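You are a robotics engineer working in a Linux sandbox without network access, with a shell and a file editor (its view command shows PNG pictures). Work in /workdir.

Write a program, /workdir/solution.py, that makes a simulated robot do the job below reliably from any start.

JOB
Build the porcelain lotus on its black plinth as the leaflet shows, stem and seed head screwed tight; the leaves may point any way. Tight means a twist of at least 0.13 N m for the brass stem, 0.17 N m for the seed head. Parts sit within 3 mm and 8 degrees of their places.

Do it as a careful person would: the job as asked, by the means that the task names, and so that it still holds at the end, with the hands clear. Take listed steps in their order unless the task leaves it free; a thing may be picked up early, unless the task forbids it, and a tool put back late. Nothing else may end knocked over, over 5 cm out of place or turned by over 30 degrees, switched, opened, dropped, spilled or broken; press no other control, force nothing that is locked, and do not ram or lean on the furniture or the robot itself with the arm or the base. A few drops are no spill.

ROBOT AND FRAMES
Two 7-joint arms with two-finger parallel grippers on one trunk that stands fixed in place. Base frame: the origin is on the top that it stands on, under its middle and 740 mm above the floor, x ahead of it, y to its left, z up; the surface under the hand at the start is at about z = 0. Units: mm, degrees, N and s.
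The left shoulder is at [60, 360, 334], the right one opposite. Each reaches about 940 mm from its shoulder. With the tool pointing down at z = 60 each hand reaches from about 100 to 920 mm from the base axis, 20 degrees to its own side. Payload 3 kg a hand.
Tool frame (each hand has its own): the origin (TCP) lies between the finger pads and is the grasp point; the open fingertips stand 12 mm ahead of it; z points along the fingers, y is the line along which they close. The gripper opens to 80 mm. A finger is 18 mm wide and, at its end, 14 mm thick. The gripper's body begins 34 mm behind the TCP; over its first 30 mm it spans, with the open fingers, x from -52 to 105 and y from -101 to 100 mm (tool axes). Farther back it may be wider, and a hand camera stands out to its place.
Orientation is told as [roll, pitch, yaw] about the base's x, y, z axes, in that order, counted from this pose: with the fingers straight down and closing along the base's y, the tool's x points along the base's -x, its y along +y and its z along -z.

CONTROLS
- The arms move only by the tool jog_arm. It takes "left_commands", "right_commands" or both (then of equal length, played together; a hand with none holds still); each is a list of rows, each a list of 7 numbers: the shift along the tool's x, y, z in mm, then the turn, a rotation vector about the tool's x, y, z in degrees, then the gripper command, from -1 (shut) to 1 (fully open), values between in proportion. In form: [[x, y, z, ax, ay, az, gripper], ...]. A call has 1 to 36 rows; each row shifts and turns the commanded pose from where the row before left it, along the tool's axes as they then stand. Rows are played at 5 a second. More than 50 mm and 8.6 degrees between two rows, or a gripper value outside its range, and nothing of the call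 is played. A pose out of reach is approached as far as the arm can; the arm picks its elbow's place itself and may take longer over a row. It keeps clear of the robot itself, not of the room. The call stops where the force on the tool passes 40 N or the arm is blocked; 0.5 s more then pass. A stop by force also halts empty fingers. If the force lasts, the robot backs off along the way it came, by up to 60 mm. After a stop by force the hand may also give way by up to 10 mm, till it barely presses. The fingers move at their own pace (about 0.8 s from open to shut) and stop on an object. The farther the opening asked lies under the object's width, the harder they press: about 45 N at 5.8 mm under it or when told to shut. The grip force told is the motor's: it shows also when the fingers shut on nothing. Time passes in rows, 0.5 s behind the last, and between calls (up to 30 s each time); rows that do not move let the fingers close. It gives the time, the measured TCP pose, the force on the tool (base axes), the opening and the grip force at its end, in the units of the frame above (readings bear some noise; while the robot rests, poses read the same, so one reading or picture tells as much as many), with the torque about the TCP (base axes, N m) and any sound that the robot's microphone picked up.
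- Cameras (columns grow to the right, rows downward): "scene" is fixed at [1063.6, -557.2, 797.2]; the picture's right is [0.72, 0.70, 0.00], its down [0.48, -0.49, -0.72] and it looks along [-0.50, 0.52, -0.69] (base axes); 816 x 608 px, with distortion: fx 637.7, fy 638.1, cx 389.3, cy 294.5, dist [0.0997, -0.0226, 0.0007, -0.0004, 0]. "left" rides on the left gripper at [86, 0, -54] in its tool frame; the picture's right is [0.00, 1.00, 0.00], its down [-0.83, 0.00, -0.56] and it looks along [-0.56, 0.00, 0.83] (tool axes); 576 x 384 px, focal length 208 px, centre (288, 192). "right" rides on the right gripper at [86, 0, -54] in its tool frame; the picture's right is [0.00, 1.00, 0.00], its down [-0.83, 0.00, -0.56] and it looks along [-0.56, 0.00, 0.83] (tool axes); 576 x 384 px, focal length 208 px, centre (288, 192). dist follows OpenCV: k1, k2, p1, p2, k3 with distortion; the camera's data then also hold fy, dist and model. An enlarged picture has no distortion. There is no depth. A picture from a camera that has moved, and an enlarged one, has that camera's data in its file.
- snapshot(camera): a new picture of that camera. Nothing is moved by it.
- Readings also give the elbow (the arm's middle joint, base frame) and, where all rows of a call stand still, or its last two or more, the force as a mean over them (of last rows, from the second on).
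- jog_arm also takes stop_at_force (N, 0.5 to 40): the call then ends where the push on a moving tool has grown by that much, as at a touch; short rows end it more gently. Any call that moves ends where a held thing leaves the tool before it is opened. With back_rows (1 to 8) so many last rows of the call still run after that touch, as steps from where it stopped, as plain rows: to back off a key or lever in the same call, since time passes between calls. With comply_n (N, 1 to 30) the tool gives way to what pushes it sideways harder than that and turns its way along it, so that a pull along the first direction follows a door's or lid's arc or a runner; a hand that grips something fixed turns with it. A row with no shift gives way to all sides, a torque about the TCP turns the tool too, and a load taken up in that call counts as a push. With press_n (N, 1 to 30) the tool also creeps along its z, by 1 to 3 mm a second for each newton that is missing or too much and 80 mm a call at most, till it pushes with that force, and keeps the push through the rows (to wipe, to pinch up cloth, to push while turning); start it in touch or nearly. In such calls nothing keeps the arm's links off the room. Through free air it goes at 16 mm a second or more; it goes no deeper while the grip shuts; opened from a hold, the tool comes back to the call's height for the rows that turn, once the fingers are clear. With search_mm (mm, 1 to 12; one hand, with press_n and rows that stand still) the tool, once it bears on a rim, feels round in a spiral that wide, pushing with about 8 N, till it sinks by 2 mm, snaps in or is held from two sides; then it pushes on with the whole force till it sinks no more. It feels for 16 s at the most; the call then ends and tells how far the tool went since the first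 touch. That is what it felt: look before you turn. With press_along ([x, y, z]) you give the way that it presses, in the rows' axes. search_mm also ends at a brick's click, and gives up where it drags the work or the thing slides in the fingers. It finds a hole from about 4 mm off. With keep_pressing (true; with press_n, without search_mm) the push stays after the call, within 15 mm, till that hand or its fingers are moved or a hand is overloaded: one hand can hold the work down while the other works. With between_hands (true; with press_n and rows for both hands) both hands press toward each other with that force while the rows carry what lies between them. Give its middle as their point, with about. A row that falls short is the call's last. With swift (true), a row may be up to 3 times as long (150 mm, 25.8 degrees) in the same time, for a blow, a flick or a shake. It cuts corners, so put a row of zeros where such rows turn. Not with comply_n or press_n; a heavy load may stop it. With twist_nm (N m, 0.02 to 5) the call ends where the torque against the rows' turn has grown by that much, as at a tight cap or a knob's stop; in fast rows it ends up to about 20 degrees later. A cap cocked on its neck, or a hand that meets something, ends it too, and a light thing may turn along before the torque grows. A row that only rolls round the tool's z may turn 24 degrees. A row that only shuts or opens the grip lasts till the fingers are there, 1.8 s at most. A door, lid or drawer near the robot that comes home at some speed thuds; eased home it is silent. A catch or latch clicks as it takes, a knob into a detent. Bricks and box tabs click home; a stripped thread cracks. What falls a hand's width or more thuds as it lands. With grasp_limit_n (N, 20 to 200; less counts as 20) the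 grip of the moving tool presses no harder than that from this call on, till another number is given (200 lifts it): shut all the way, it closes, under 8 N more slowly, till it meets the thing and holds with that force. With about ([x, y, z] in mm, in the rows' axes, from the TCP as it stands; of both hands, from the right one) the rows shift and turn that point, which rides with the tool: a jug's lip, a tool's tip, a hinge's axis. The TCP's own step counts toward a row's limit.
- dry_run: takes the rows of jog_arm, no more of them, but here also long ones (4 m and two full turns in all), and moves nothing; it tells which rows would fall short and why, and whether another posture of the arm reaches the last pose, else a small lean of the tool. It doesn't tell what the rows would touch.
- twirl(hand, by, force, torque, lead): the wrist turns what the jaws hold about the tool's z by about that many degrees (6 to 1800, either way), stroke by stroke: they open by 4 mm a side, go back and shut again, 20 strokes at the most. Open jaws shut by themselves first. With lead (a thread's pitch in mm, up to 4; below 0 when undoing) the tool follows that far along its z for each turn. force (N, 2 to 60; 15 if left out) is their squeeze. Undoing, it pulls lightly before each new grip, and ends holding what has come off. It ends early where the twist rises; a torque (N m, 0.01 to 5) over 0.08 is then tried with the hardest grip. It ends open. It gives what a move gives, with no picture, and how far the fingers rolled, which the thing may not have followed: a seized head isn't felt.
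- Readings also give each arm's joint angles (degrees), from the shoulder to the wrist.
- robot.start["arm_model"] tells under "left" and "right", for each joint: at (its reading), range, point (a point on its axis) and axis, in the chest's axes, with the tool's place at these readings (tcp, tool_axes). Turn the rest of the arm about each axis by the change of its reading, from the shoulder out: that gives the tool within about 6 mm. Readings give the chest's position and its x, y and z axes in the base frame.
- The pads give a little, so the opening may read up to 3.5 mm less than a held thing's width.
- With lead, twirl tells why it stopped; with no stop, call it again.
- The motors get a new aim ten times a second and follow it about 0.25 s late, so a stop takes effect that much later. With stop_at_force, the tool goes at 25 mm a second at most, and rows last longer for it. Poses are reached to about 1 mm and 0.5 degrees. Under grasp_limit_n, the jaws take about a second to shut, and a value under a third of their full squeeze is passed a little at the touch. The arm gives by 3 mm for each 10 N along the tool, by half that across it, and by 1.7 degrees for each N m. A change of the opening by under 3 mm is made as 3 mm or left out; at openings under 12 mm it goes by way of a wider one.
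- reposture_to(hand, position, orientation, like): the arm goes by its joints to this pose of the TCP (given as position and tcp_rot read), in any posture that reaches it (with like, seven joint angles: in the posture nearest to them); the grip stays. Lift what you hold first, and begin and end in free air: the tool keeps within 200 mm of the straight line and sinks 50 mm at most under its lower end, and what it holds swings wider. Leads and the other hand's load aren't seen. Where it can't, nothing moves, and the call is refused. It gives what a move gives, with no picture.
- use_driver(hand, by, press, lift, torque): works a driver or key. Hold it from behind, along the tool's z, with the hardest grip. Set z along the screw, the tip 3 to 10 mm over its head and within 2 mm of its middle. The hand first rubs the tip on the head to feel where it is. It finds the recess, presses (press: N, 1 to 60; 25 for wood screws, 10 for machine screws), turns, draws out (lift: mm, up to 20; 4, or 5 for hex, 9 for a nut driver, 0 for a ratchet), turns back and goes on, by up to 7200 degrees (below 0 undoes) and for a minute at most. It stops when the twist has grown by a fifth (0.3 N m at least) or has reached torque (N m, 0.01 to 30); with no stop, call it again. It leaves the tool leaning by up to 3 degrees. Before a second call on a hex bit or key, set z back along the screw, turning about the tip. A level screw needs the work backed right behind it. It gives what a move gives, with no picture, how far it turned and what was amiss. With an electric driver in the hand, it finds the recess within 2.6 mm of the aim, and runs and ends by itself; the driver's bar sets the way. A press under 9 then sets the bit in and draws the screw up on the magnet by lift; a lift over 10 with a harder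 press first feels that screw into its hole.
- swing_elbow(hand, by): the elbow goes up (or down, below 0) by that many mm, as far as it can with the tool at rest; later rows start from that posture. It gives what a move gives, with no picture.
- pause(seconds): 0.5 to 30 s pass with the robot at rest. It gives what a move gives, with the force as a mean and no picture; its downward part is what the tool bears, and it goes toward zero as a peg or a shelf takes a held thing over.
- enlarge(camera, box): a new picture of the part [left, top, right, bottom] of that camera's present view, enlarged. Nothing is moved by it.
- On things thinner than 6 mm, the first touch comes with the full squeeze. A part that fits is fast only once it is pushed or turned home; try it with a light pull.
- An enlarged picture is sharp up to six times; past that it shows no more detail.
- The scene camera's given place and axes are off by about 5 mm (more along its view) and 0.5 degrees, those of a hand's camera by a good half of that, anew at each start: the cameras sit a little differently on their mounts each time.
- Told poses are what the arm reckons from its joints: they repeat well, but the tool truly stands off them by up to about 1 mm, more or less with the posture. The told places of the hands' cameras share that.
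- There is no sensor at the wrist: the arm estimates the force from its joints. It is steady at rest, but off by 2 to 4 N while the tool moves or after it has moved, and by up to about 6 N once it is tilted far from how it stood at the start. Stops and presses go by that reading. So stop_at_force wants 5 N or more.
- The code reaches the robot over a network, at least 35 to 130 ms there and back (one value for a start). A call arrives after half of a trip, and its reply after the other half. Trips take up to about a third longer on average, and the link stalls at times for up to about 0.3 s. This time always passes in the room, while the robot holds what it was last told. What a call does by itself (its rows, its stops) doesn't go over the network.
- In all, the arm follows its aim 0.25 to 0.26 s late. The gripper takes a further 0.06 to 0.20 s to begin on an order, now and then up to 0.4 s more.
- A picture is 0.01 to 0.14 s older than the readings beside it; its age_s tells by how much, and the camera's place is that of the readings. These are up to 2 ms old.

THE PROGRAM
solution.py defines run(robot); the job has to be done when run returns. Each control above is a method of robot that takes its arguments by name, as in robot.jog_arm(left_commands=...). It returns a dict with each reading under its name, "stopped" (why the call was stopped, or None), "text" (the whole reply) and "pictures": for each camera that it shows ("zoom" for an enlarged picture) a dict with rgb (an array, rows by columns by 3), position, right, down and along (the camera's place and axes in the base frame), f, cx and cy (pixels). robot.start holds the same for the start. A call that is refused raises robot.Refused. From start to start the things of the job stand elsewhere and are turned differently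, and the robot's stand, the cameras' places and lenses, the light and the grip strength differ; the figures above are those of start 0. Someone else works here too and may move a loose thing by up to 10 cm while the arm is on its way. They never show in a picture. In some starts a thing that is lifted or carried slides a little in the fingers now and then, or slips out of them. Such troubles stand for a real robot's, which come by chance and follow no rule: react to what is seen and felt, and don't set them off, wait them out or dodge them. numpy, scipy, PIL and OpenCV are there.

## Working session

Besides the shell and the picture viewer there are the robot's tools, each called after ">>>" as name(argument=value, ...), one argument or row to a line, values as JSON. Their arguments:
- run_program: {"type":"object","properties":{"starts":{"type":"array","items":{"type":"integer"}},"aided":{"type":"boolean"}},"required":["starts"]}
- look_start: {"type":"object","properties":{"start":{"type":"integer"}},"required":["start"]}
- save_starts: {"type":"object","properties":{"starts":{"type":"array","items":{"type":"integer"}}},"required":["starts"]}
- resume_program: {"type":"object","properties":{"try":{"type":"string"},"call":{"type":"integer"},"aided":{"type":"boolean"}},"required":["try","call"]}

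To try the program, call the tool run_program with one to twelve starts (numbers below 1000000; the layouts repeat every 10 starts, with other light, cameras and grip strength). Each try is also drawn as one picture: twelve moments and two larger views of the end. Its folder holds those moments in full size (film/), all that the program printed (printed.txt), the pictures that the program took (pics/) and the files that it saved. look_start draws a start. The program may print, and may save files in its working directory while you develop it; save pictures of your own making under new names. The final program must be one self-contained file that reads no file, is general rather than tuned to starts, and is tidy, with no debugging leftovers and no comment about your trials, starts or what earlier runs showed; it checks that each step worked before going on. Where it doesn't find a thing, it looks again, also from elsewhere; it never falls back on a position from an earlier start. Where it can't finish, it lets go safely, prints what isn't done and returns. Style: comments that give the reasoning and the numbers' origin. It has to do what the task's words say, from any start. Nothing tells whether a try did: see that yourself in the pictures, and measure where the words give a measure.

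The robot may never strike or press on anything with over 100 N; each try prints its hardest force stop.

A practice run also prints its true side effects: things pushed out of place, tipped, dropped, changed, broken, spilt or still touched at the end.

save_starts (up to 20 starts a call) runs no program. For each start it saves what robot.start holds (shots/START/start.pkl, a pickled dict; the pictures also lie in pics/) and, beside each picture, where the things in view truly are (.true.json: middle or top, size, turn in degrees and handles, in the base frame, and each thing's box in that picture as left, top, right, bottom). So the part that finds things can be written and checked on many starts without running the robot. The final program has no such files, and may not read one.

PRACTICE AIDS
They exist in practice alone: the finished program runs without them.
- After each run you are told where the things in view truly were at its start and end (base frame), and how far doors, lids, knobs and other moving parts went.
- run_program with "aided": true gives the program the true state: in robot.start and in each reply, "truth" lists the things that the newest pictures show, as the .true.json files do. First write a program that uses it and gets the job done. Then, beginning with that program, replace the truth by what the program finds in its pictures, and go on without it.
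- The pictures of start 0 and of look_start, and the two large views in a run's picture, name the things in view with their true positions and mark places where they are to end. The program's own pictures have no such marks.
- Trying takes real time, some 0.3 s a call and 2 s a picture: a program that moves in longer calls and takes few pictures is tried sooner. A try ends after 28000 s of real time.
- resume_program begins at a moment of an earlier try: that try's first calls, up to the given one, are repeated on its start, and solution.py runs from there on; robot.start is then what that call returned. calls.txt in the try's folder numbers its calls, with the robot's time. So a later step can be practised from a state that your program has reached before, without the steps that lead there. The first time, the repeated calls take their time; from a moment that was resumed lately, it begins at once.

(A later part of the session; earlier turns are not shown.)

```bash
cd /workdir; cut -c1-230 runs/018_start40/log.txt | head -70
```

```text
[   1.2] mount right [ 0.5   0.41 -4.86  0.    0.    0.16]
[   3.0] mount left [ 2.26 -0.83 -3.23  0.    0.    0.14]
[   3.0] == 0 stem elbows [[162.9, -355.2, 643.9], [162.9, 353.9, 644.2]]
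[   3.0]   #4 fit_plinth 0.78 plinth [468.62  -6.94   0.  ] ax [ 0.   0.  57.3] yaw 0.2 TRUE [470.0, -10.0, 21.0] yaw 90.0 tilt 0
[   8.0]   #6 recognise stem at [464.   668.76  20.  ] 0.21 stem [481.2  687.22  10.  ] ax [ 0.  -0.  57.3] yaw -0.0 TRUE [400.0, -236.0, 101.0] yaw 179.0 tilt 0
[  11.2]   #8 recognise stem at [468.   698.76  20.  ] 0.26 stem [483.02 716.37  30.  ] ax [-0.   0.  57.3] yaw -0.0 TRUE [400.0, -236.0, 101.0] yaw 179.0 tilt 0
[  14.3]   #10 recognise stem at [488.   648.76  20.  ] 0.22 stem [506.02 667.36   0.  ] ax [-0.   0.  57.3] yaw 0.0 TRUE [400.0, -236.0, 101.0] yaw 179.0 tilt 0
[  16.7]   #12 recognise stem at [488.   682.76  20.  ] 0.22 stem [503.28 701.05   0.  ] ax [ 0.   0.  57.3] yaw 0.0 TRUE [400.0, -236.0, 101.0] yaw 179.0 tilt 0
[  19.5]   #14 recognise stem at [488.   700.76  20.  ] 0.24 stem [497.28 718.82  30.  ] ax [-0.   0.  57.3] yaw -0.0 TRUE [400.0, -236.0, 101.0] yaw 179.0 tilt 0
[  22.1]   #16 recognise stem at [490.   664.76  20.  ] 0.21 stem [499.74 682.31   0.  ] ax [ 0.  -0.  57.3] yaw -0.0 TRUE [400.0, -236.0, 101.0] yaw 179.0 tilt 0
[  27.3]   #18 recognise stem at [ 406.   -241.29   20.  ] 0.61 stem [ 400.93 -234.89   10.  ] ax [-0.  -0.  57.3] yaw 0.0 TRUE [400.0, -236.0, 101.0] yaw 179.0 tilt 0
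[  27.3]   grasp right [ 400.93 -234.89  165.  ] (np.float64(0.0), array([ 0., -0.,  0.]))
[  29.9]   #19 pick_up 0.65 stem [ 401.83 -235.98   10.  ] ax [-0.  -0.  57.3] yaw 0.0 TRUE [400.0, -236.0, 101.0] yaw 179.0 tilt 0
[  38.3]    jog pick_up right stopped in row 2 (right hand): the held thing left the tool; [] [] [401.9, -235.9, 255.1] [-0.7, -0.1, 0.8] 0.0
[  38.3] SETBACK in pick_up the right hand did not get through: stopped in row 2 (right hand): the held thing left the tool; the commanded pose is now the measured one
[  41.4] ALL inspect lotus_plin:21/90/0 brass_stem:8/52/93
[  41.4]   #20 fit_plinth 0.80 plinth [470.64  -8.76   0.  ] ax [ 0.   0.  57.3] yaw 0.1 TRUE [470.0, -10.0, 21.0] yaw 90.0 tilt 0
[  41.4]   #20 inspect 0.12 stem [471.88  -8.76  25.93] ax [ 0.   0.  57.3] yaw 0.0 TRUE [507.0, -115.0, 8.0] yaw 52.0 tilt 93
[  44.3] ALL inspect lotus_plin:21/90/0 brass_stem:8/52/93
[  44.3]   #21 fit_plinth 0.75 plinth [470.79 -14.24   0.  ] ax [ 0.   0.  57.3] yaw -0.4 TRUE [470.0, -10.0, 21.0] yaw 90.0 tilt 0
[  44.3]   #21 inspect 0.16 stem [472.19 -14.24  38.81] ax [ 0.   0.  57.3] yaw 0.0 TRUE [507.0, -115.0, 8.0] yaw 52.0 tilt 93
[  45.8]   #24 fit_plinth 0.78 plinth [468.59  -6.61   0.  ] ax [ 0.   0.  57.3] yaw 0.2 TRUE [470.0, -10.0, 21.0] yaw 90.0 tilt 0
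[  50.8]   #26 recognise stem at [460.   682.25  20.  ] 0.21 stem [479.09 695.39   0.  ] ax [-0.   0.  57.3] yaw 0.0 TRUE [507.0, -115.0, 8.0] yaw 52.0 tilt 93
[  54.0]   #28 recognise stem at [466.   658.25  20.  ] 0.13 stem [478.   673.07   0.  ] ax [ 0.  -0.  57.3] yaw -0.0 TRUE [507.0, -115.0, 8.0] yaw 52.0 tilt 93
[  57.5]   #30 recognise stem at [466.   710.25  20.  ] 0.27 stem [480.68 726.56  30.  ] ax [-0.   0.  57.3] yaw -0.0 TRUE [507.0, -115.0, 8.0] yaw 52.0 tilt 93
[  60.7]   #32 recognise stem at [488.   714.25  20.  ] 0.27 stem [490.6  732.45  30.  ] ax [-0.   0.  57.3] yaw 0.0 TRUE [507.0, -115.0, 8.0] yaw 52.0 tilt 93
[  64.1]   #34 recognise stem at [490.   662.25  20.  ] 0.20 stem [501.76 678.45   0.  ] ax [-0.   0.  57.3] yaw -0.0 TRUE [507.0, -115.0, 8.0] yaw 52.0 tilt 93
[  67.4]   #36 recognise stem at [490.   678.25  20.  ] 0.24 stem [506.47 697.     0.  ] ax [ 0.   0.  57.3] yaw -0.0 TRUE [507.0, -115.0, 8.0] yaw 52.0 tilt 93
[  73.0]   #39 fit_plinth 0.77 plinth [470.87  -6.01   0.  ] ax [ 0.   0.  57.3] yaw -0.1 TRUE [470.0, -10.0, 21.0] yaw 90.0 tilt 0
[  78.0]   #41 recognise stem at [388.   652.85  20.  ] 0.11 stem [400.82 671.04   0.  ] ax [ 0.   0.  57.3] yaw 0.0 TRUE [507.0, -115.0, 8.0] yaw 52.0 tilt 93
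[  80.6]   #43 recognise stem at [388.   670.85  20.  ] 0.09 stem [396.84 689.69   0.  ] ax [-0.  -0.  57.3] yaw -0.0 TRUE [507.0, -115.0, 8.0] yaw 52.0 tilt 93
[  83.4]   #45 recognise stem at [412.   638.85  20.  ] 0.12 stem [428.69 624.94   0.  ] ax [ 0.   0.  57.3] yaw -0.0 TRUE [507.0, -115.0, 8.0] yaw 52.0 tilt 93
[  86.0]   #47 recognise stem at [416.   658.85  20.  ] 0.11 stem [432.12 641.83   0.  ] ax [ 0.   0.  57.3] yaw 0.0 TRUE [507.0, -115.0, 8.0] yaw 52.0 tilt 93
[  88.6]   #49 recognise stem at [430.   668.85  20.  ] 0.14 stem [448.47 682.59  10.  ] ax [-0.  -0.  57.3] yaw -0.0 TRUE [507.0, -115.0, 8.0] yaw 52.0 tilt 93
[  91.2]   #51 recognise stem at [426.   628.85  20.  ] 0.13 stem [441.24 612.59  30.  ] ax [-0.  -0.  57.3] yaw -0.0 TRUE [507.0, -115.0, 8.0] yaw 52.0 tilt 93
[  97.8]   #54 fit_plinth 0.60 plinth [467.58  -7.33   0.  ] ax [ 0.   0.  57.3] yaw 0.2 TRUE [470.0, -10.0, 21.0] yaw 90.0 tilt 0
[ 103.7]   #56 recognise stem at [568.   603.35  20.  ] 0.12 stem [564.48 621.48   0.  ] ax [ 0.  -0.  57.3] yaw 0.0 TRUE [507.0, -115.0, 8.0] yaw 52.0 tilt 93
[ 106.9]   #58 recognise stem at [552.   597.35  20.  ] 0.10 stem [569.6  613.01  10.  ] ax [ 0.  -0.  57.3] yaw 0.0 TRUE [507.0, -115.0, 8.0] yaw 52.0 tilt 93
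[ 110.1]   #60 recognise stem at [572.   587.35  20.  ] 0.08 stem [576.83 600.93  30.  ] ax [-0.  -0.  57.3] yaw 0.0 TRUE [507.0, -115.0, 8.0] yaw 52.0 tilt 93
[ 114.1]   #62 recognise stem at [582.   615.35  20.  ] 0.14 stem [586.77 633.33   0.  ] ax [-0.  -0.  57.3] yaw -0.0 TRUE [507.0, -115.0, 8.0] yaw 52.0 tilt 93
[ 117.3]   #64 recognise stem at [552.   613.35  20.  ] 0.13 stem [555.46 626.79  10.  ] ax [ 0.  -0.  57.3] yaw -0.0 TRUE [507.0, -115.0, 8.0] yaw 52.0 tilt 93
[ 120.5]   #66 recognise stem at [554.   579.35  20.  ] 0.10 stem [558.74 597.38   0.  ] ax [ 0.   0.  57.3] yaw 0.0 TRUE [507.0, -115.0, 8.0] yaw 52.0 tilt 93
[ 135.2]   #71 fit_plinth 0.78 plinth [469.43  -8.12   0.  ] ax [ 0.   0.  57.3] yaw 0.1 TRUE [470.0, -10.0, 21.0] yaw 90.0 tilt 0
[ 141.4]   #73 recognise stem at [436.   -91.69  20.  ] 0.22 stem [430.55 -76.72   0.  ] ax [ 0.   0.  57.3] yaw 0.0 TRUE [507.0, -115.0, 8.0] yaw 52.0 tilt 93
[ 144.7]   #75 recognise stem at [456.   -97.69  20.  ] 0.18 stem [474.42 -84.67   0.  ] ax [ 0.   0.  57.3] yaw 0.0 TRUE [507.0, -115.0, 8.0] yaw 52.0 tilt 93
[ 150.2]   #77 recognise stem at [498.   562.16  20.  ] 0.07 stem [515.44 565.54   0.  ] ax [-0.  -0.  57.3] yaw 0.0 TRUE [507.0, -115.0, 8.0] yaw 52.0 tilt 93
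[ 152.9]   #79 recognise stem at [502.   546.16  20.  ] 0.08 stem [509.22 528.11  30.  ] ax [-0.   0.  57.3] yaw 0.0 TRUE [507.0, -115.0, 8.0] yaw 52.0 tilt 93
[ 158.7]   #81 recognise stem at [ 476.   -109.69   20.  ] 0.21 stem [491.56 -94.88  10.  ] ax [-0.   0.  57.3] yaw 0.0 TRUE [507.0, -115.0, 8.0] yaw 52.0 tilt 93
[ 165.0]   #83 recognise stem at [476.   572.16  20.  ] 0.07 stem [492.82 589.58  10.  ] ax [-0.   0.  57.3] yaw -0.0 TRUE [507.0, -115.0, 8.0] yaw 52.0 tilt 93
[ 168.2]   #85 recognise stem at [444.   560.16  20.  ] 0.08 stem [451.57 569.21  10.  ] ax [-0.   0.  57.3] yaw -0.0 TRUE [507.0, -115.0, 8.0] yaw 52.0 tilt 93
[ 170.8]   #87 recognise stem at [474.   548.16  20.  ] 0.08 stem [488.06 535.86  30.  ] ax [-0.   0.  57.3] yaw 0.0 TRUE [507.0, -115.0, 8.0] yaw 52.0 tilt 93
[ 173.3]   #89 recognise stem at [476.   522.16  20.  ] 0.08 stem [492.06 513.04  30.  ] ax [ 0.  -0.  57.3] yaw -0.0 TRUE [507.0, -115.0, 8.0] yaw 52.0 tilt 93
[ 178.9]   #91 recognise stem at [ 500.   -115.69   20.  ] 0.21 stem [ 510.41 -103.32    0.  ] ax [-0.   0.  57.3] yaw -0.0 TRUE [507.0, -115.0, 8.0] yaw 52.0 tilt 93
[ 182.3]   #93 recognise stem at [ 540.   -135.69   20.  ] 0.14 stem [ 551.14 -122.47    0.  ] ax [-0.   0.  57.3] yaw 0.0 TRUE [507.0, -115.0, 8.0] yaw 52.0 tilt 93
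[ 185.5]   #95 recognise stem at [ 524.   -127.69   20.  ] 0.18 stem [ 522.95 -109.33    0.  ] ax [ 0.   0.  57.3] yaw 0.0 TRUE [507.0, -115.0, 8.0] yaw 52.0 tilt 93
[ 185.5] SETBACK in find no stem is to be seen
[ 189.1] ALL inspect lotus_plin:21/90/0 brass_stem:8/52/93
[ 189.1]   #96 fit_plinth 0.80 plinth [470.56  -8.97   0.  ] ax [ 0.   0.  57.3] yaw -0.1 TRUE [470.0, -10.0, 21.0] yaw 90.0 tilt 0
[ 189.1]   #96 inspect 0.10 stem [469.27  -8.97  27.07] ax [ 0.   0.  57.3] yaw 0.0 TRUE [507.0, -115.0, 8.0] yaw 52.0 tilt 93
[ 192.7] ALL inspect lotus_plin:21/90/0 brass_stem:8/52/93
[ 192.7]   #97 fit_plinth 0.76 plinth [469.81 -12.9    0.  ] ax [ 0.   0.  57.3] yaw -0.3 TRUE [470.0, -10.0, 21.0] yaw 90.0 tilt 0
[ 192.7]   #97 inspect 0.12 stem [470.88 -12.9   40.05] ax [ 0.   0.  57.3] yaw 0.0 TRUE [507.0, -115.0, 8.0] yaw 52.0 tilt 93
[ 194.3]   #100 fit_plinth 0.78 plinth [468.41  -7.07   0.  ] ax [ 0.   0.  57.3] yaw 0.2 TRUE [470.0, -10.0, 21.0] yaw 90.0 tilt 0
[ 199.1]   #102 recognise stem at [460.   673.06  20.  ] 0.25 stem [478.64 689.76   0.  ] ax [-0.   0.  57.3] yaw 0.0 TRUE [507.0, -115.0, 8.0] yaw 52.0 tilt 93
[ 201.7]   #104 recognise stem at [462.   701.06  20.  ] 0.27 stem [478.56 718.84  30.  ] ax [ 0.   0.  57.3] yaw 0.0 TRUE [507.0, -115.0, 8.0] yaw 52.0 tilt 93
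[ 204.2]   #106 recognise stem at [468.   659.06  20.  ] 0.20 stem [487.   678.02  10.  ] ax [-0.  -0.  57.3] yaw 0.0 TRUE [507.0, -115.0, 8.0] yaw 52.0 tilt 93
[ 207.5]   #108 recognise stem at [488.   673.06  20.  ] 0.25 stem [495.88 689.52   0.  ] ax [-0.   0.  57.3] yaw -0.0 TRUE [507.0, -115.0, 8.0] yaw 52.0 tilt 93
[ 211.0]   #110 recognise stem at [488.   689.06  20.  ] 0.20 stem [505.17 704.44   0.  ] ax [ 0.   0.  57.3] yaw 0.0 TRUE [507.0, -115.0, 8.0] yaw 52.0 tilt 93
[ 213.7]   #112 recognise stem at [488.   711.06  20.  ] 0.27 stem [493.61 729.2    0.  ] ax [ 0.   0.  57.3] yaw 0.0 TRUE [507.0, -115.0, 8.0] yaw 52.0 tilt 93
[ 218.7]   #115 fit_plinth 0.78 plinth [470.56  -6.18   0.  ] ax [ 0.   0.  57.3] yaw 0.1 TRUE [470.0, -10.0, 21.0] yaw 90.0 tilt 0
```

```bash
cd /workdir; cut -c1-230 runs/018_start43/log.txt | head -170
```

```text
[   1.4] mount right [  1.95   1.29 -10.13  -0.     0.     0.21]
[   3.1] mount left [-0.23 -2.57 -4.11 -0.   -0.    0.13]
[   3.1] == 0 stem elbows [[162.7, -355.1, 644.0], [164.1, 355.0, 644.2]]
[   3.1]   #4 fit_plinth 0.79 plinth [472.45  -7.41   0.  ] ax [ 0.   0.  57.3] yaw -0.3 TRUE [470.0, -10.0, 21.0] yaw 90.0 tilt 0
[   7.3]   #6 recognise stem at [ 404.   -235.22   20.  ] 0.62 stem [ 394.81 -229.82   10.  ] ax [ 0.  -0.  57.3] yaw -0.0 TRUE [395.0, -230.0, 101.0] yaw 180.0 tilt 0
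[   7.3]   grasp right [ 394.81 -229.82  165.  ] (np.float64(0.0), array([0., 0., 0.]))
[  10.3]   #7 pick_up 0.68 stem [ 395.53 -229.06   10.  ] ax [ 0.  -0.  57.3] yaw -0.0 TRUE [395.0, -230.0, 101.0] yaw 180.0 tilt 0
[  19.1]     picked stem [ -0.77  -0.54 154.3 ] ax [  0.2   0.2 -57.3] yaw 89.9 w 8.0 25.0
[  20.9]   #8 look_in_hand 0.60 stem [533.7   -7.55 100.2 ] ax [-0.03  0.03 57.3 ] yaw -0.2 TRUE [534.0, -8.0, 191.0] yaw 180.0 tilt 0
[  20.9]     held stem [ -0.23  -0.47 154.16] ax [  0.08   0.18 -57.29] yaw 46.2 w 8.0
[  22.0]   #9 post [468.46  -8.34   0.  ] plinth [472.45  -7.41   0.  ]
[  25.4]    jog feel_foot right stopped in row 1 (right hand): the force on the tool changed [] [] [468.8, -1.2, 195.2] [0.8, 0.4, 1.1] 8.0
[  26.4]     felt stem [ -0.23  -0.47 154.2 ] ax [  0.08   0.18 -57.29] yaw 46.2
[  26.4]   #10 look_in_hand 0.59 stem [466.54  -9.6   49.11] ax [ 0.05  0.63 57.29] yaw -0.9 TRUE [467.0, -9.0, 139.0] yaw 179.0 tilt 1
[  26.4]     held stem [  0.42  -0.96 153.92] ax [ -0.16   0.36 -57.3 ] yaw 32.3 w 8.0
[  29.1]    jog thread right stopped in row 1 (right hand): the force on the tool changed [] [] [469.1, -6.8, 195.2] [-0.1, -0.8, 1.9] 8.0
[  31.1]   #11 look_in_hand 0.60 stem [526.54  -8.21 101.86] ax [ 0.61  0.18 57.3 ] yaw 0.1 TRUE [528.0, -9.0, 192.0] yaw -180.0 tilt 0
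[  31.1]     held stem [  1.26  -1.03 153.89] ax [ -0.47   0.38 -57.3 ] yaw 1.1 w 8.0
[  32.2]   #12 post [469.13  -8.52   0.  ] plinth [468.46  -8.34   0.  ]
[  35.6]    jog feel_foot right stopped in row 1 (right hand): the force on the tool changed [] [] [470.3, -0.7, 194.9] [-0.3, -0.6, 1.6] 8.0
[  36.6]     felt stem [  1.26  -1.03 153.9 ] ax [ -0.47   0.38 -57.3 ] yaw 1.1
[  36.6]   #13 look_in_hand 0.58 stem [469.29  -8.84  49.37] ax [ 0.43  0.62 57.3 ] yaw 0.1 TRUE [470.0, -9.0, 140.0] yaw -180.0 tilt 1
[  36.6]     held stem [  1.56  -1.08 153.72] ax [ -0.58   0.4  -57.3 ] yaw 14.6 w 8.0
[  39.6]    jog thread right stopped in row 1 (right hand): the force on the tool changed [] [] [469.9, -8.7, 189.0] [-1.4, -2.8, 1.2] 8.0
[  39.6]   threaded base [468.34  -9.26  35.28] lowest 35.0 tcp [469.9  -8.7 189. ] (np.float64(0.7000000000000028), array([ 0.2, -0. , -0. ])) [-1.4, -2.8, 1.2]
[  41.6]     turn right 45 T [-0.04, 0.06, 0.06] F [-4.3, -3.2, 2.2] 24.9 8.0 [470.1  -8.7 189.1]
[  50.7]   hold left [471.7  18.   42.1] [0.4, 2.1, 21.4]
[  61.6]   #14 look_at 0.63 stem [468.96  -8.57  35.9 ] ax [ 0.   0.  57.3] yaw 0.0 TRUE [470.0, -9.0, 126.0] yaw 135.0 tilt 0
[  66.5]     turn right 237 T [0.03, 0.07, -0.03] F [0.3, 0.1, 1.4] 25.2 8.0 [469.2  -9.  190.3]
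[  70.2]   #15 look_at 0.65 stem [468.89  -8.87  35.04] ax [ 0.   0.  57.3] yaw 0.0 TRUE [470.0, -9.0, 125.0] yaw -101.0 tilt 0
[  75.2]     turn right 237 T [-0.08, 0.19, 0.01] F [0.7, 1.5, 1.8] 25.0 8.0 [469.3  -8.8 189.1]
[  79.1]   #16 look_at 0.64 stem [468.81  -8.51  33.89] ax [ 0.   0.  57.3] yaw 0.0 TRUE [470.0, -9.0, 124.0] yaw 22.0 tilt 0
[  85.5]     turn right 237 T [0.16, -0.05, 0.06] F [-0.9, -0.3, 0.6] 25.5 8.0 [468.7  -8.8 188.4]
[  89.2]   #17 look_at 0.64 stem [469.14  -8.76  33.25] ax [ 0.   0.  57.3] yaw 0.0 TRUE [470.0, -9.0, 123.0] yaw 146.0 tilt 0
[  94.7]     turn right 237 T [0.09, -0.01, 0.03] F [-3.1, -3.1, 3.8] 25.1 8.0 [468.8  -8.5 187.9]
[  98.8]   #18 look_at 0.64 stem [468.85  -8.63  32.32] ax [ 0.   0.  57.3] yaw 0.0 TRUE [470.0, -9.0, 122.0] yaw -91.0 tilt 0
[ 105.5]     turn right 237 T [-0.15, 0.1, -0.08] F [-1.3, 0.8, 4.1] 24.9 8.0 [468.5  -8.8 186.9]
[ 109.4]   #19 look_at 0.66 stem [468.86  -8.81  31.55] ax [ 0.   0.  57.3] yaw 0.0 TRUE [470.0, -9.0, 121.0] yaw 32.0 tilt 0
[ 115.6]     turn right 237 T [-0.07, -0.13, 0.24] F [5.2, -0.5, 1.6] 24.8 8.0 [470.4  -9.2 185.4]
[ 119.8]   #20 look_at 0.65 stem [468.83  -8.54  31.08] ax [ 0.   0.  57.3] yaw 0.0 TRUE [469.0, -9.0, 121.0] yaw -165.0 tilt 0
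[ 135.9]     turn right 24 T [0.13, 0.08, -0.1] F [2.9, 6.4, 0.5] 24.5 22.8 [468.3 -14.5  45.8]
[ 142.8]     turn right 24 T [0.08, 0.28, -0.16] F [5.0, 4.0, 1.7] 25.1 23.2 [467.9 -14.8  45.8]
[ 148.9]     turn right 24 T [0.06, 0.35, -0.37] F [1.4, 4.2, 1.5] 25.6 23.2 [468.1 -14.4  45.5]
[ 164.3] ALL inspect lotus_plin:21/89/0 brass_stem:121/180/0
[ 164.3]   #21 fit_plinth 0.79 plinth [470.41  -7.92   0.  ] ax [ 0.   0.  57.3] yaw 88.9 TRUE [469.0, -9.0, 21.0] yaw 89.0 tilt 0
[ 164.3]   #21 inspect 0.69 stem [470.59  -7.92  30.84] ax [ 0.   0.  57.3] yaw 0.0 TRUE [469.0, -9.0, 121.0] yaw 180.0 tilt 0
[ 164.3] == 1 bead elbows [[142.9, -349.2, 649.9], [164.1, 356.1, 643.1]]
[ 165.8]   #24 fit_plinth 0.77 plinth [471.93  -7.18   0.  ] ax [ 0.   0.  57.3] yaw -1.0 TRUE [469.0, -9.0, 21.0] yaw 89.0 tilt 0
[ 169.2]   #26 recognise bead at [ 490.   -218.09   20.  ] 0.63 bead [ 490.81 -218.71   10.  ] ax [-0.   0.  57.3] yaw 0.0 TRUE [490.0, -220.0, 19.0] yaw 90.0 tilt 0
[ 169.2]   grasp right [ 490.81 -218.71   27.5 ] (np.float64(-30.000000000004633), array([-0., 40., -0.]))
[ 173.3]   #27 pick_up 0.67 bead [ 490.37 -218.74   10.  ] ax [-0.   0.  57.3] yaw 0.0 TRUE [490.0, -220.0, 19.0] yaw 90.0 tilt 0
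[ 182.4]     picked bead [-11.4   -0.02  14.06] ax [ 36.83   0.08 -43.89] yaw 30.6 w 17.1 25.1
[ 184.8]   #28 look_in_hand 0.68 bead [523.35 -38.57 237.76] ax [-0.16 -0.1  57.3 ] yaw -1.5 TRUE [523.0, -40.0, 245.0] yaw 88.0 tilt 0
[ 184.8]   #28 look_in_hand 0.68 bead [523.35 -38.57 237.73] ax [-0.13 -0.1  57.3 ] yaw -1.5 TRUE [523.0, -40.0, 245.0] yaw 88.0 tilt 0
[ 184.8]   #28 look_in_hand 0.68 bead [523.35 -38.57 237.73] ax [-0.13 -0.1  57.3 ] yaw -1.5 TRUE [523.0, -40.0, 245.0] yaw 88.0 tilt 0
[ 184.8]     held bead [-10.44   0.14  12.44] ax [ 37.06  -0.15 -43.7 ] yaw 30.0 w 17.1
[ 186.4]   #29 post [468.88  -7.94   0.  ] plinth [471.93  -7.18   0.  ]
[ 187.5]   #30 look_in_hand 0.66 bead [468.37  -7.62 222.91] ax [-0.09 -0.26 57.29] yaw -1.6 TRUE [469.0, -9.0, 230.0] yaw 88.0 tilt 0
[ 187.5]   #30 look_in_hand 0.55 bead [473.41 -11.06 221.5 ] ax [-15.82  10.49  54.06] yaw -1.7 TRUE [469.0, -9.0, 230.0] yaw 88.0 tilt 0
[ 187.5]   #30 look_in_hand 0.66 bead [468.37  -7.62 222.91] ax [-0.09 -0.26 57.29] yaw -1.6 TRUE [469.0, -9.0, 230.0] yaw 88.0 tilt 0
[ 187.5]     held bead [-10.39   0.15  12.43] ax [ 37.04  -0.21 -43.71] yaw 29.8 w 17.1
[ 190.9]   threaded base [468.8   -7.99 211.2 ] lowest 211.6 tcp [468.9  -8.1 227.4] (np.float64(-32.416034810423156), array([-0.41, 40.4 , -0.  ])) [1.5, 0.4, 2.6]
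[ 195.1] ALL inspect lotus_plin:21/89/0 stem_bead:55/62/0 brass_stem:121/180/0
[ 195.1]   #31 fit_plinth 0.79 plinth [470.    -8.08   0.  ] ax [ 0.   0.  57.3] yaw 88.9 TRUE [469.0, -9.0, 21.0] yaw 89.0 tilt 0
[ 195.1]   #31 inspect 0.57 bead [470.2   -8.08  45.2 ] ax [ 0.   0.  57.3] yaw 0.0 TRUE [469.0, -10.0, 55.0] yaw 62.0 tilt 0
[ 195.1] == 2 large leaf elbows [[138.9, -347.9, 651.1], [164.1, 356.1, 643.1]]
[ 196.6]   #34 fit_plinth 0.76 plinth [471.74  -7.01   0.  ] ax [ 0.   0.  57.3] yaw -1.1 TRUE [469.0, -9.0, 21.0] yaw 89.0 tilt 0
[ 200.1]   #36 recognise large leaf at [ 608.   -343.18   20.  ] 0.79 large leaf [ 611.34 -278.4    10.  ] ax [ 0.  -0.  57.3] yaw -92.6 TRUE [609.0, -326.0, 17.0] yaw -92.0 tilt 0
[ 200.1]   grasp right [ 611.34 -278.4    27.5 ] (np.float64(-82.60854308561755), array([-0., 40., -0.]))
[ 204.9]   #37 pick_up 0.68 large leaf [ 609.99 -279.37   10.  ] ax [ 0.  -0.  57.3] yaw -93.4 TRUE [609.0, -326.0, 17.0] yaw -92.0 tilt 0
[ 212.2]     picked large leaf [-11.47  -0.06  13.61] ax [ 36.91   0.23 -43.83] yaw -10.2 w 17.1 25.3
[ 215.3]   #38 look_in_hand 0.50 large leaf [529.35   4.77 238.54] ax [ 4.65 -0.26 57.11] yaw 0.6 TRUE [578.0, 5.0, 243.0] yaw 2.0 tilt 1
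[ 215.3]   #38 look_in_hand 0.50 large leaf [529.3    4.75 238.65] ax [ 4.77 -0.2  57.1 ] yaw 0.6 TRUE [578.0, 5.0, 243.0] yaw 2.0 tilt 1
[ 215.3]   #38 look_in_hand 0.50 large leaf [529.3    4.75 238.65] ax [ 4.77 -0.2  57.1 ] yaw 0.6 TRUE [578.0, 5.0, 243.0] yaw 2.0 tilt 1
[ 215.3]     held large leaf [-8.8   0.38 11.87] ax [ 33.14  -1.3  -46.72] yaw -14.3 w 17.1
[ 216.2]   #39 post [468.17  -8.05   0.  ] plinth [471.74  -7.01   0.  ]
[ 217.5]   #40 look_in_hand 0.46 large leaf [468.37  -8.34 223.51] ax [ 5.45 -1.04 57.03] yaw 0.4 TRUE [517.0, -8.0, 228.0] yaw 2.0 tilt 0
[ 217.5]   #40 look_in_hand 0.46 large leaf [468.38  -8.36 223.46] ax [ 5.43 -0.94 57.03] yaw 0.4 TRUE [517.0, -8.0, 228.0] yaw 2.0 tilt 0
[ 217.5]   #40 look_in_hand 0.46 large leaf [468.37  -8.34 223.51] ax [ 5.45 -1.04 57.03] yaw 0.4 TRUE [517.0, -8.0, 228.0] yaw 2.0 tilt 0
[ 217.5]     held large leaf [-8.94  0.5  11.9 ] ax [ 32.9   -1.79 -46.88] yaw -15.8 w 17.1
[ 222.9]   threaded base [468.07  -8.52 160.62] lowest 161.1 tcp [467.6  -8.7 175.5] (np.float64(9.799117143911928), array([-1.66, 35.01, -0.  ])) [-1.3, 0.3, 1.5]
[ 227.8] ALL inspect lotus_plin:21/89/0 large_lotu:68/2/4 stem_bead:55/62/0 brass_stem:121/180/0
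[ 227.8]   #41 fit_plinth 0.67 plinth [470.42  -8.16   0.  ] ax [ 0.   0.  57.3] yaw 88.9 TRUE [469.0, -9.0, 21.0] yaw 89.0 tilt 0
[ 227.8]   #41 inspect 0.50 large leaf [471.3   -8.16  63.97] ax [ 0.   0.  57.3] yaw -1.8 TRUE [516.0, -8.0, 68.0] yaw 2.0 tilt 4
[ 227.8] == 3 bead elbows [[141.1, -347.8, 649.9], [164.1, 356.1, 643.1]]
[ 229.8]   #44 fit_plinth 0.65 plinth [472.26  -6.73   0.  ] ax [ 0.   0.  57.3] yaw 89.0 TRUE [469.0, -9.0, 21.0] yaw 89.0 tilt 0
[ 233.8]   #46 recognise bead at [ 624.  -217.4   20. ] 0.66 bead [ 620.41 -218.62   10.  ] ax [-0.   0.  57.3] yaw -0.0 TRUE [620.0, -220.0, 19.0] yaw 90.0 tilt 0
[ 233.8]   grasp right [ 620.41 -218.62   27.5 ] (np.float64(-30.00000000000668), array([-0., 40.,  0.]))
[ 238.6]   #47 pick_up 0.67 bead [ 620.09 -218.58   10.  ] ax [-0.   0.  57.3] yaw -0.0 TRUE [620.0, -220.0, 19.0] yaw 90.0 tilt 0
[ 248.3]     picked bead [-11.17  -0.    13.47] ax [ 36.83   0.   -43.89] yaw 29.9 w 17.1 25.1
[ 250.2]   #48 look_in_hand 0.69 bead [523.96 -37.16 238.32] ax [-0.2   0.03 57.3 ] yaw -2.4 TRUE [524.0, -38.0, 245.0] yaw 88.0 tilt 0
[ 250.2]   #48 look_in_hand 0.69 bead [523.96 -37.16 238.31] ax [-0.18  0.02 57.3 ] yaw -2.4 TRUE [524.0, -38.0, 245.0] yaw 88.0 tilt 0
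[ 250.2]   #48 look_in_hand 0.69 bead [523.96 -37.16 238.32] ax [-0.2   0.03 57.3 ] yaw -2.4 TRUE [524.0, -38.0, 245.0] yaw 88.0 tilt 0
[ 250.2]     held bead [-10.13   0.11  11.65] ax [ 37.02  -0.02 -43.73] yaw 29.9 w 17.1
[ 251.9]   #49 post [468.82  -7.68   0.  ] plinth [472.26  -6.73   0.  ]
[ 253.0]   #50 look_in_hand 0.65 bead [468.9   -8.49 222.79] ax [-0.44  0.3  57.29] yaw -2.1 TRUE [469.0, -9.0, 230.0] yaw 88.0 tilt 0
[ 253.0]   #50 look_in_hand 0.66 bead [468.92  -8.52 222.58] ax [-0.28  0.26 57.29] yaw -2.1 TRUE [469.0, -9.0, 230.0] yaw 88.0 tilt 0
[ 253.0]   #50 look_in_hand 0.66 bead [468.92  -8.52 222.58] ax [-0.28  0.26 57.29] yaw -2.1 TRUE [469.0, -9.0, 230.0] yaw 88.0 tilt 0
[ 253.0]     held bead [-10.32   0.13  11.78] ax [ 36.92  -0.09 -43.82] yaw 29.7 w 17.1
[ 260.4]   threaded base [469.21  -8.22 103.14] lowest 103.6 tcp [468.9  -8.1 118.8] (np.float64(-32.29080871330561), array([-0.25, 40.  , -0.  ])) [1.2, 0.1, 2.2]
[ 266.3] ALL inspect lotus_plin:21/89/0 stem_bead:88/90/4 large_lotu:68/2/4 stem_bead:55/62/0 brass_stem:121/180/0
[ 266.3]   #51 fit_plinth 0.67 plinth [470.63  -8.16   0.  ] ax [ 0.   0.  57.3] yaw -1.1 TRUE [469.0, -9.0, 21.0] yaw 89.0 tilt 0
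[ 266.3]   #51 inspect 0.51 bead [471.11  -8.16  78.99] ax [ 0.   0.  57.3] yaw 0.0 TRUE [469.0, -9.0, 88.0] yaw 90.0 tilt 4
[ 266.3] == 4 small leaf elbows [[140.9, -348.0, 650.0], [164.1, 356.1, 643.1]]
[ 268.0]   #54 fit_plinth 0.63 plinth [472.15  -6.97   0.  ] ax [ 0.   0.  57.3] yaw 89.0 TRUE [469.0, -9.0, 21.0] yaw 89.0 tilt 0
[ 272.1]   #56 recognise small leaf at [ 514.   -335.56   20.  ] 0.70 small leaf [ 513.46 -283.47   10.74] ax [-13.83  -1.57  55.58] yaw -86.8 TRUE [513.0, -320.0, 17.0] yaw -86.0 tilt 0
[ 272.1]   grasp right [ 509.24 -283.95   27.71] (np.float64(-81.67418913456936), array([15.27, 39.94,  0.  ]))
[ 277.7]   #57 pick_up 0.60 small leaf [ 512.97 -284.49   10.74] ax [-13.84  -1.43  55.58] yaw -87.4 TRUE [513.0, -320.0, 17.0] yaw -86.0 tilt 0
[ 280.8]    jog pick_up right stopped in row 1 (right hand): the force on the tool changed [] [] [508.4, -288.8, 32.0] [-0.5, 1.8, 2.8] 32.3
[ 282.0] SETBACK in pick_up something is in the way to the small leaf
[ 290.2] ALL inspect lotus_plin:21/89/0 stem_bead:88/90/4 large_lotu:68/2/4 stem_bead:55/62/0 brass_stem:121/180/0
[ 290.2]   #58 fit_plinth 0.66 plinth [470.5   -7.91   0.  ] ax [ 0.   0.  57.3] yaw 88.9 TRUE [469.0, -9.0, 21.0] yaw 89.0 tilt 0
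[ 290.2]   #58 inspect 0.27 small leaf [471.49  -7.91  89.35] ax [ 0.   0.  57.3] yaw -14.7 TRUE [513.0, -320.0, 17.0] yaw -86.0 tilt 0
[ 293.5] ALL inspect lotus_plin:21/89/0 stem_bead:88/90/4 large_lotu:68/2/4 stem_bead:55/62/0 brass_stem:121/180/0
[ 293.5]   #59 fit_plinth 0.61 plinth [469.19  -9.27   0.  ] ax [ 0.   0.  57.3] yaw 89.4 TRUE [469.0, -9.0, 21.0] yaw 89.0 tilt 0
[ 293.5]   #59 inspect 0.23 small leaf [469.19  -9.27  89.01] ax [ 0.   0.  57.3] yaw 19.6 TRUE [513.0, -320.0, 17.0] yaw -86.0 tilt 0
[ 295.2]   #62 fit_plinth 0.63 plinth [472.05  -6.82   0.  ] ax [ 0.   0.  57.3] yaw 89.0 TRUE [469.0, -9.0, 21.0] yaw 89.0 tilt 0
[ 298.9]   #64 recognise small leaf at [ 514.   -334.89   20.  ] 0.76 small leaf [ 512.65 -283.4    10.73] ax [-6.62 -1.02 56.9 ] yaw -87.1 TRUE [513.0, -320.0, 17.0] yaw -86.0 tilt 0
[ 298.9]   grasp right [ 510.63 -283.72   28.11] (np.float64(-64.74532973365774), array([ 7.03, 38.18,  0.  ]))
[ 303.0]   #65 pick_up 0.66 small leaf [ 511.89 -284.24   10.73] ax [-6.62 -1.05 56.9 ] yaw -86.9 TRUE [513.0, -320.0, 17.0] yaw -86.0 tilt 0
[ 312.0]     picked small leaf [-11.     0.    13.14] ax [ 36.72  -0.   -43.98] yaw -19.4 w 17.1 25.0
[ 314.8]   #66 look_in_hand 0.46 small leaf [527.55  12.84 240.23] ax [ 4.82 -0.16 57.09] yaw 0.4 TRUE [565.0, 13.0, 245.0] yaw 2.0 tilt 1
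[ 314.8]   #66 look_in_hand 0.46 small leaf [527.6   12.9  240.03] ax [ 4.8  -0.38 57.09] yaw 0.3 TRUE [565.0, 13.0, 245.0] yaw 2.0 tilt 1
[ 314.8]   #66 look_in_hand 0.46 small leaf [527.55  12.84 240.23] ax [ 4.82 -0.16 57.09] yaw 0.4 TRUE [565.0, 13.0, 245.0] yaw 2.0 tilt 1
[ 314.8]     held small leaf [-7.79  0.44 11.48] ax [ 33.34  -1.74 -46.56] yaw -24.0 w 17.1
[ 315.7]   #67 post [468.29  -7.85   0.  ] plinth [472.05  -6.82   0.  ]
[ 316.8]   #68 look_in_hand 0.44 small leaf [467.92  -8.16 222.34] ax [ 4.72 -0.22 57.1 ] yaw 0.7 TRUE [506.0, -8.0, 227.0] yaw 3.0 tilt 1
[ 316.8]   #68 look_in_hand 0.43 small leaf [468.03  -8.04 222.01] ax [ 4.59 -0.62 57.11] yaw 0.7 TRUE [506.0, -8.0, 227.0] yaw 3.0 tilt 1
[ 316.8]   #68 look_in_hand 0.44 small leaf [467.92  -8.16 222.34] ax [ 4.72 -0.22 57.1 ] yaw 0.7 TRUE [506.0, -8.0, 227.0] yaw 3.0 tilt 1
[ 316.8]     held small leaf [-7.91  0.44 11.54] ax [ 33.23  -1.75 -46.65] yaw -24.1 w 17.1
[ 323.4]   threaded base [467.96  -8.16 107.31] lowest 107.3 tcp [468.2  -8.1 121.3] (np.float64(17.970262882186034), array([-1.83, 35.41, -0.  ])) [1.9, -0.5, 1.1]
[ 328.9] ALL inspect lotus_plin:21/89/0 stem_bead:88/90/4 large_lotu:68/3/4 small_lotu:101/2/4 stem_bead:55/62/0 brass_stem:121/180/0
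[ 328.9]   #69 fit_plinth 0.64 plinth [470.72  -8.54   0.  ] ax [ 0.   0.  57.3] yaw 88.9 TRUE [469.0, -9.0, 21.0] yaw 89.0 tilt 0
[ 328.9]   #69 inspect 0.51 small leaf [471.12  -8.54  96.84] ax [ 0.   0.  57.3] yaw -1.3 TRUE [505.0, -8.0, 101.0] yaw 2.0 tilt 4
[ 328.9] == 5 bead elbows [[139.9, -348.0, 650.1], [164.0, 356.0, 644.0]]
[ 331.3]   #72 fit_plinth 0.63 plinth [471.92  -6.8    0.  ] ax [ 0.   0.  57.3] yaw -1.0 TRUE [469.0, -9.0, 21.0] yaw 89.0 tilt 0
[ 335.2]   #74 recognise bead at [ 586.   -435.95   20.  ] 0.43 bead [ 577.79 -438.52    9.  ] ax [57.3  -0.12  0.  ] yaw -0.1 TRUE [587.0, -439.0, 9.0] yaw 1.0 tilt 90
[ 335.2]   grasp right [ 586.79 -438.54   12.  ] (np.float64(-0.11536633534009866), array([ 0.,  0., -0.]))
[ 339.0]   #75 pick_up 0.30 bead [ 572.68 -438.02    9.  ] ax [57.3  -0.12  0.  ] yaw -0.1 TRUE [587.0, -439.0, 9.0] yaw 1.0 tilt 90
[ 339.0] SETBACK in pick_up the bead is no longer where it was
[ 345.2] ALL inspect lotus_plin:21/89/0 stem_bead:88/90/4 large_lotu:68/3/4 small_lotu:101/2/4 stem_bead:55/62/0 brass_stem:121/180/0
[ 345.2]   #76 fit_plinth 0.67 plinth [470.6   -7.75   0.  ] ax [ 0.   0.  57.3] yaw -1.1 TRUE [469.0, -9.0, 21.0] yaw 89.0 tilt 0
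[ 345.2]   #76 inspect 0.24 bead [471.21  -7.75 108.93] ax [ 0.   0.  57.3] yaw 0.0 TRUE [469.0, -9.0, 88.0] yaw 90.0 tilt 4
[ 348.4] ALL inspect lotus_plin:21/89/0 stem_bead:88/90/4 large_lotu:68/3/4 small_lotu:101/2/4 stem_bead:55/62/0 brass_stem:121/180/0
[ 348.4]   #77 fit_plinth 0.61 plinth [469.54  -9.49   0.  ] ax [ 0.   0.  57.3] yaw 89.4 TRUE [469.0, -9.0, 21.0] yaw 89.0 tilt 0
[ 348.4]   #77 inspect 0.21 bead [470.08  -9.49 110.77] ax [ 0.   0.  57.3] yaw 0.0 TRUE [469.0, -9.0, 88.0] yaw 90.0 tilt 4
[ 350.0]   #80 fit_plinth 0.63 plinth [472.02  -6.85   0.  ] ax [ 0.   0.  57.3] yaw -0.9 TRUE [469.0, -9.0, 21.0] yaw 89.0 tilt 0
[ 353.4]   #82 recognise bead at [ 586.   -436.16   20.  ] 0.43 bead [ 578.37 -438.96    9.  ] ax [57.25  2.36  0.  ] yaw 2.3 TRUE [587.0, -439.0, 9.0] yaw 1.0 tilt 90
[ 353.4]   grasp right [ 587.36 -438.59   12.  ] (np.float64(2.357485045805646), array([0., 0., 0.]))
[ 357.0]   #83 pick_up 0.29 bead [ 575.9  -439.17    9.  ] ax [57.25  2.36  0.  ] yaw 2.3 TRUE [587.0, -439.0, 9.0] yaw 1.0 tilt 90
[ 357.0] SETBACK in pick_up the bead is no longer where it was
[ 363.2] ALL inspect lotus_plin:21/89/0 stem_bead:88/90/4 large_lotu:68/3/4 small_lotu:101/2/4 stem_bead:55/62/0 brass_stem:121/180/0
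[ 363.2]   #84 fit_plinth 0.68 plinth [470.63  -7.97   0.  ] ax [ 0.   0.  57.3] yaw 89.0 TRUE [469.0, -9.0, 21.0] yaw 89.0 tilt 0
[ 363.2]   #84 inspect 0.21 bead [471.15  -7.97 111.52] ax [ 0.   0.  57.3] yaw 0.0 TRUE [469.0, -9.0, 88.0] yaw 90.0 tilt 4
[ 366.1] ALL inspect lotus_plin:21/89/0 stem_bead:88/90/4 large_lotu:68/3/4 small_lotu:101/2/4 stem_bead:55/62/0 brass_stem:121/180/0
[ 366.1]   #85 fit_plinth 0.63 plinth [469.39  -9.33   0.  ] ax [ 0.   0.  57.3] yaw 89.3 TRUE [469.0, -9.0, 21.0] yaw 89.0 tilt 0
[ 366.1]   #85 inspect 0.20 bead [469.92  -9.33 110.75] ax [ 0.   0.  57.3] yaw 0.0 TRUE [469.0, -9.0, 88.0] yaw 90.0 tilt 4
[ 367.6]   #88 fit_plinth 0.63 plinth [472.05  -6.79   0.  ] ax [ 0.   0.  57.3] yaw 89.0 TRUE [469.0, -9.0, 21.0] yaw 89.0 tilt 0
[ 370.7]   #90 recognise bead at [ 586.   -436.63   20.  ] 0.46 bead [ 587.99 -447.63    9.  ] ax [-0.93 57.29 -0.  ] yaw 90.9 TRUE [587.0, -439.0, 9.0] yaw 1.0 tilt 90
[ 370.7]   grasp right [ 587.84 -438.63   12.  ] (np.float64(-89.0740172821038), array([0., 0., 0.]))
[ 375.8]   #91 pick_up 0.66 bead [ 586.92 -447.5     9.  ] ax [-0.93 57.29 -0.  ] yaw 90.9 TRUE [587.0, -439.0, 9.0] yaw 1.0 tilt 90
[ 383.2]     picked bead [-8.9   0.04  3.1 ] ax [57.3  -0.13  0.  ] yaw 179.9 w 16.7 25.0
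[ 386.3]   #92 look_in_hand 0.76 bead [492.44 -68.98 246.18] ax [-13.66  42.03  36.46] yaw 108.1 TRUE [490.0, -63.0, 251.0] yaw 62.0 tilt 129
[ 386.3]   #92 look_in_hand 0.76 bead [492.45 -68.99 246.15] ax [-13.67  42.05  36.44] yaw 108.1 TRUE [490.0, -63.0, 251.0] yaw 62.0 tilt 129
[ 386.3]   #92 look_in_hand 0.76 bead [492.44 -68.98 246.18] ax [-13.66  42.03  36.46] yaw 108.1 TRUE [490.0, -63.0, 251.0] yaw 62.0 tilt 129
[ 386.3]     held bead [-8.95  0.04  2.15] ax [57.3   0.23  0.03] yaw -179.7 w 16.7
[ 388.0]   #93 post [469.59  -8.18   0.  ] plinth [472.05  -6.79   0.  ]
[ 390.1]   #94 look_in_hand 0.76 bead [470.69  -8.3  222.97] ax [ 0.35 -0.16 57.3 ] yaw 107.8 TRUE [470.0, -8.0, 232.0] yaw 74.0 tilt 180
[ 390.1]   #94 look_in_hand 0.76 bead [470.71  -8.32 223.  ] ax [ 0.34 -0.16 57.3 ] yaw 107.8 TRUE [470.0, -8.0, 232.0] yaw 74.0 tilt 180
[ 390.1]   #94 look_in_hand 0.76 bead [470.69  -8.3  222.97] ax [ 0.35 -0.16 57.3 ] yaw 107.8 TRUE [470.0, -8.0, 232.0] yaw 74.0 tilt 180
```

```bash
cd /workdir; cut -c1-230 runs/018_start43/log.txt | sed -n 171,190p; cat runs/018_start40/calls.txt | sed -n 30,50p | cut -c1-200
```

```text
[ 390.1]     held bead [-9.29 -0.    2.33] ax [57.29  0.36  0.2 ] yaw -179.5 w 16.7
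[ 393.7]    jog thread right stopped in row 1 (right hand): the force on the tool changed [] [] [470.2, -10.1, 220.8] [1.3, 1.9, 1.1] 16.7
[ 396.8]   #95 look_in_hand 0.77 bead [490.52 -69.23 247.88] ax [-13.56  41.83  36.73] yaw 108.2 TRUE [488.0, -63.0, 253.0] yaw 62.0 tilt 130
[ 396.8]   #95 look_in_hand 0.77 bead [490.53 -69.24 247.86] ax [-13.57  41.84  36.7 ] yaw 108.2 TRUE [488.0, -63.0, 253.0] yaw 62.0 tilt 130
[ 396.8]   #95 look_in_hand 0.77 bead [490.52 -69.23 247.88] ax [-13.56  41.83  36.73] yaw 108.2 TRUE [488.0, -63.0, 253.0] yaw 62.0 tilt 130
[ 396.8]     held bead [-8.92  0.03  2.13] ax [57.28  0.25  0.21] yaw -179.5 w 16.7
[ 397.7]   #96 post [469.66  -8.39   0.  ] plinth [469.59  -8.18   0.  ]
[ 399.8]   #97 look_in_hand 0.76 bead [469.22  -8.84 223.03] ax [ 0.1   0.45 57.28] yaw 108.1 TRUE [468.0, -9.0, 232.0] yaw 74.0 tilt 180
[ 399.8]   #97 look_in_hand 0.76 bead [469.22  -8.83 223.02] ax [ 0.09  0.47 57.28] yaw 108.1 TRUE [468.0, -9.0, 232.0] yaw 74.0 tilt 180
[ 399.8]   #97 look_in_hand 0.76 bead [469.22  -8.84 223.03] ax [ 0.1   0.45 57.28] yaw 108.1 TRUE [468.0, -9.0, 232.0] yaw 74.0 tilt 180
[ 399.8]     held bead [-9.26 -0.01  2.32] ax [57.28  0.42  0.38] yaw -179.2 w 16.7
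[ 401.8]    jog thread right stopped in row 1 (right hand): the force on the tool changed [] [] [470.3, -10.0, 220.6] [-0.3, 2.2, 1.4] 16.7
[ 404.8]   #98 look_in_hand 0.76 bead [489.89 -70.59 248.18] ax [-13.67  41.95  36.54] yaw 108.6 TRUE [488.0, -64.0, 253.0] yaw 62.0 tilt 130
[ 404.8]   #98 look_in_hand 0.76 bead [489.91 -70.61 248.11] ax [-13.69  41.96  36.51] yaw 108.6 TRUE [488.0, -64.0, 253.0] yaw 62.0 tilt 130
[ 404.8]   #98 look_in_hand 0.76 bead [489.89 -70.59 248.18] ax [-13.67  41.95  36.54] yaw 108.6 TRUE [488.0, -64.0, 253.0] yaw 62.0 tilt 130
[ 404.8]     held bead [-8.93  0.03  2.14] ax [57.28  0.23  0.27] yaw -179.4 w 16.7
[ 405.7]   #99 post [469.64  -8.27   0.  ] plinth [469.66  -8.39   0.  ]
[ 408.0]   #100 look_in_hand 0.75 bead [469.81  -8.52 223.51] ax [-0.2   0.09 57.28] yaw 107.6 TRUE [469.0, -8.0, 232.0] yaw 74.0 tilt 179
[ 408.0]   #100 look_in_hand 0.75 bead [469.81  -8.5  223.49] ax [-0.21  0.1  57.28] yaw 107.6 TRUE [469.0, -8.0, 232.0] yaw 74.0 tilt 179
[ 408.0]   #100 look_in_hand 0.75 bead [469.81  -8.52 223.51] ax [-0.2   0.09 57.28] yaw 107.6 TRUE [469.0, -8.0, 232.0] yaw 74.0 tilt 179
30 22.1 s jog_arm
31 22.1 s enlarge
32 24.3 s jog_arm
33 25.9 s jog_arm
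34 25.9 s enlarge
35 27.3 s jog_arm
36 27.4 s enlarge
37 27.9 s dry_run
38 29.1 s jog_arm
39 29.9 s jog_arm
40 29.9 s enlarge
41 30.8 s jog_arm
42 32.6 s jog_arm
43 33.4 s jog_arm
44 34.1 s jog_arm
45 34.9 s jog_arm
46 36.1 s jog_arm
47 37.2 s jog_arm
48 38.3 s jog_arm
49 40.1 s jog_arm
50 41.4 s jog_arm
```

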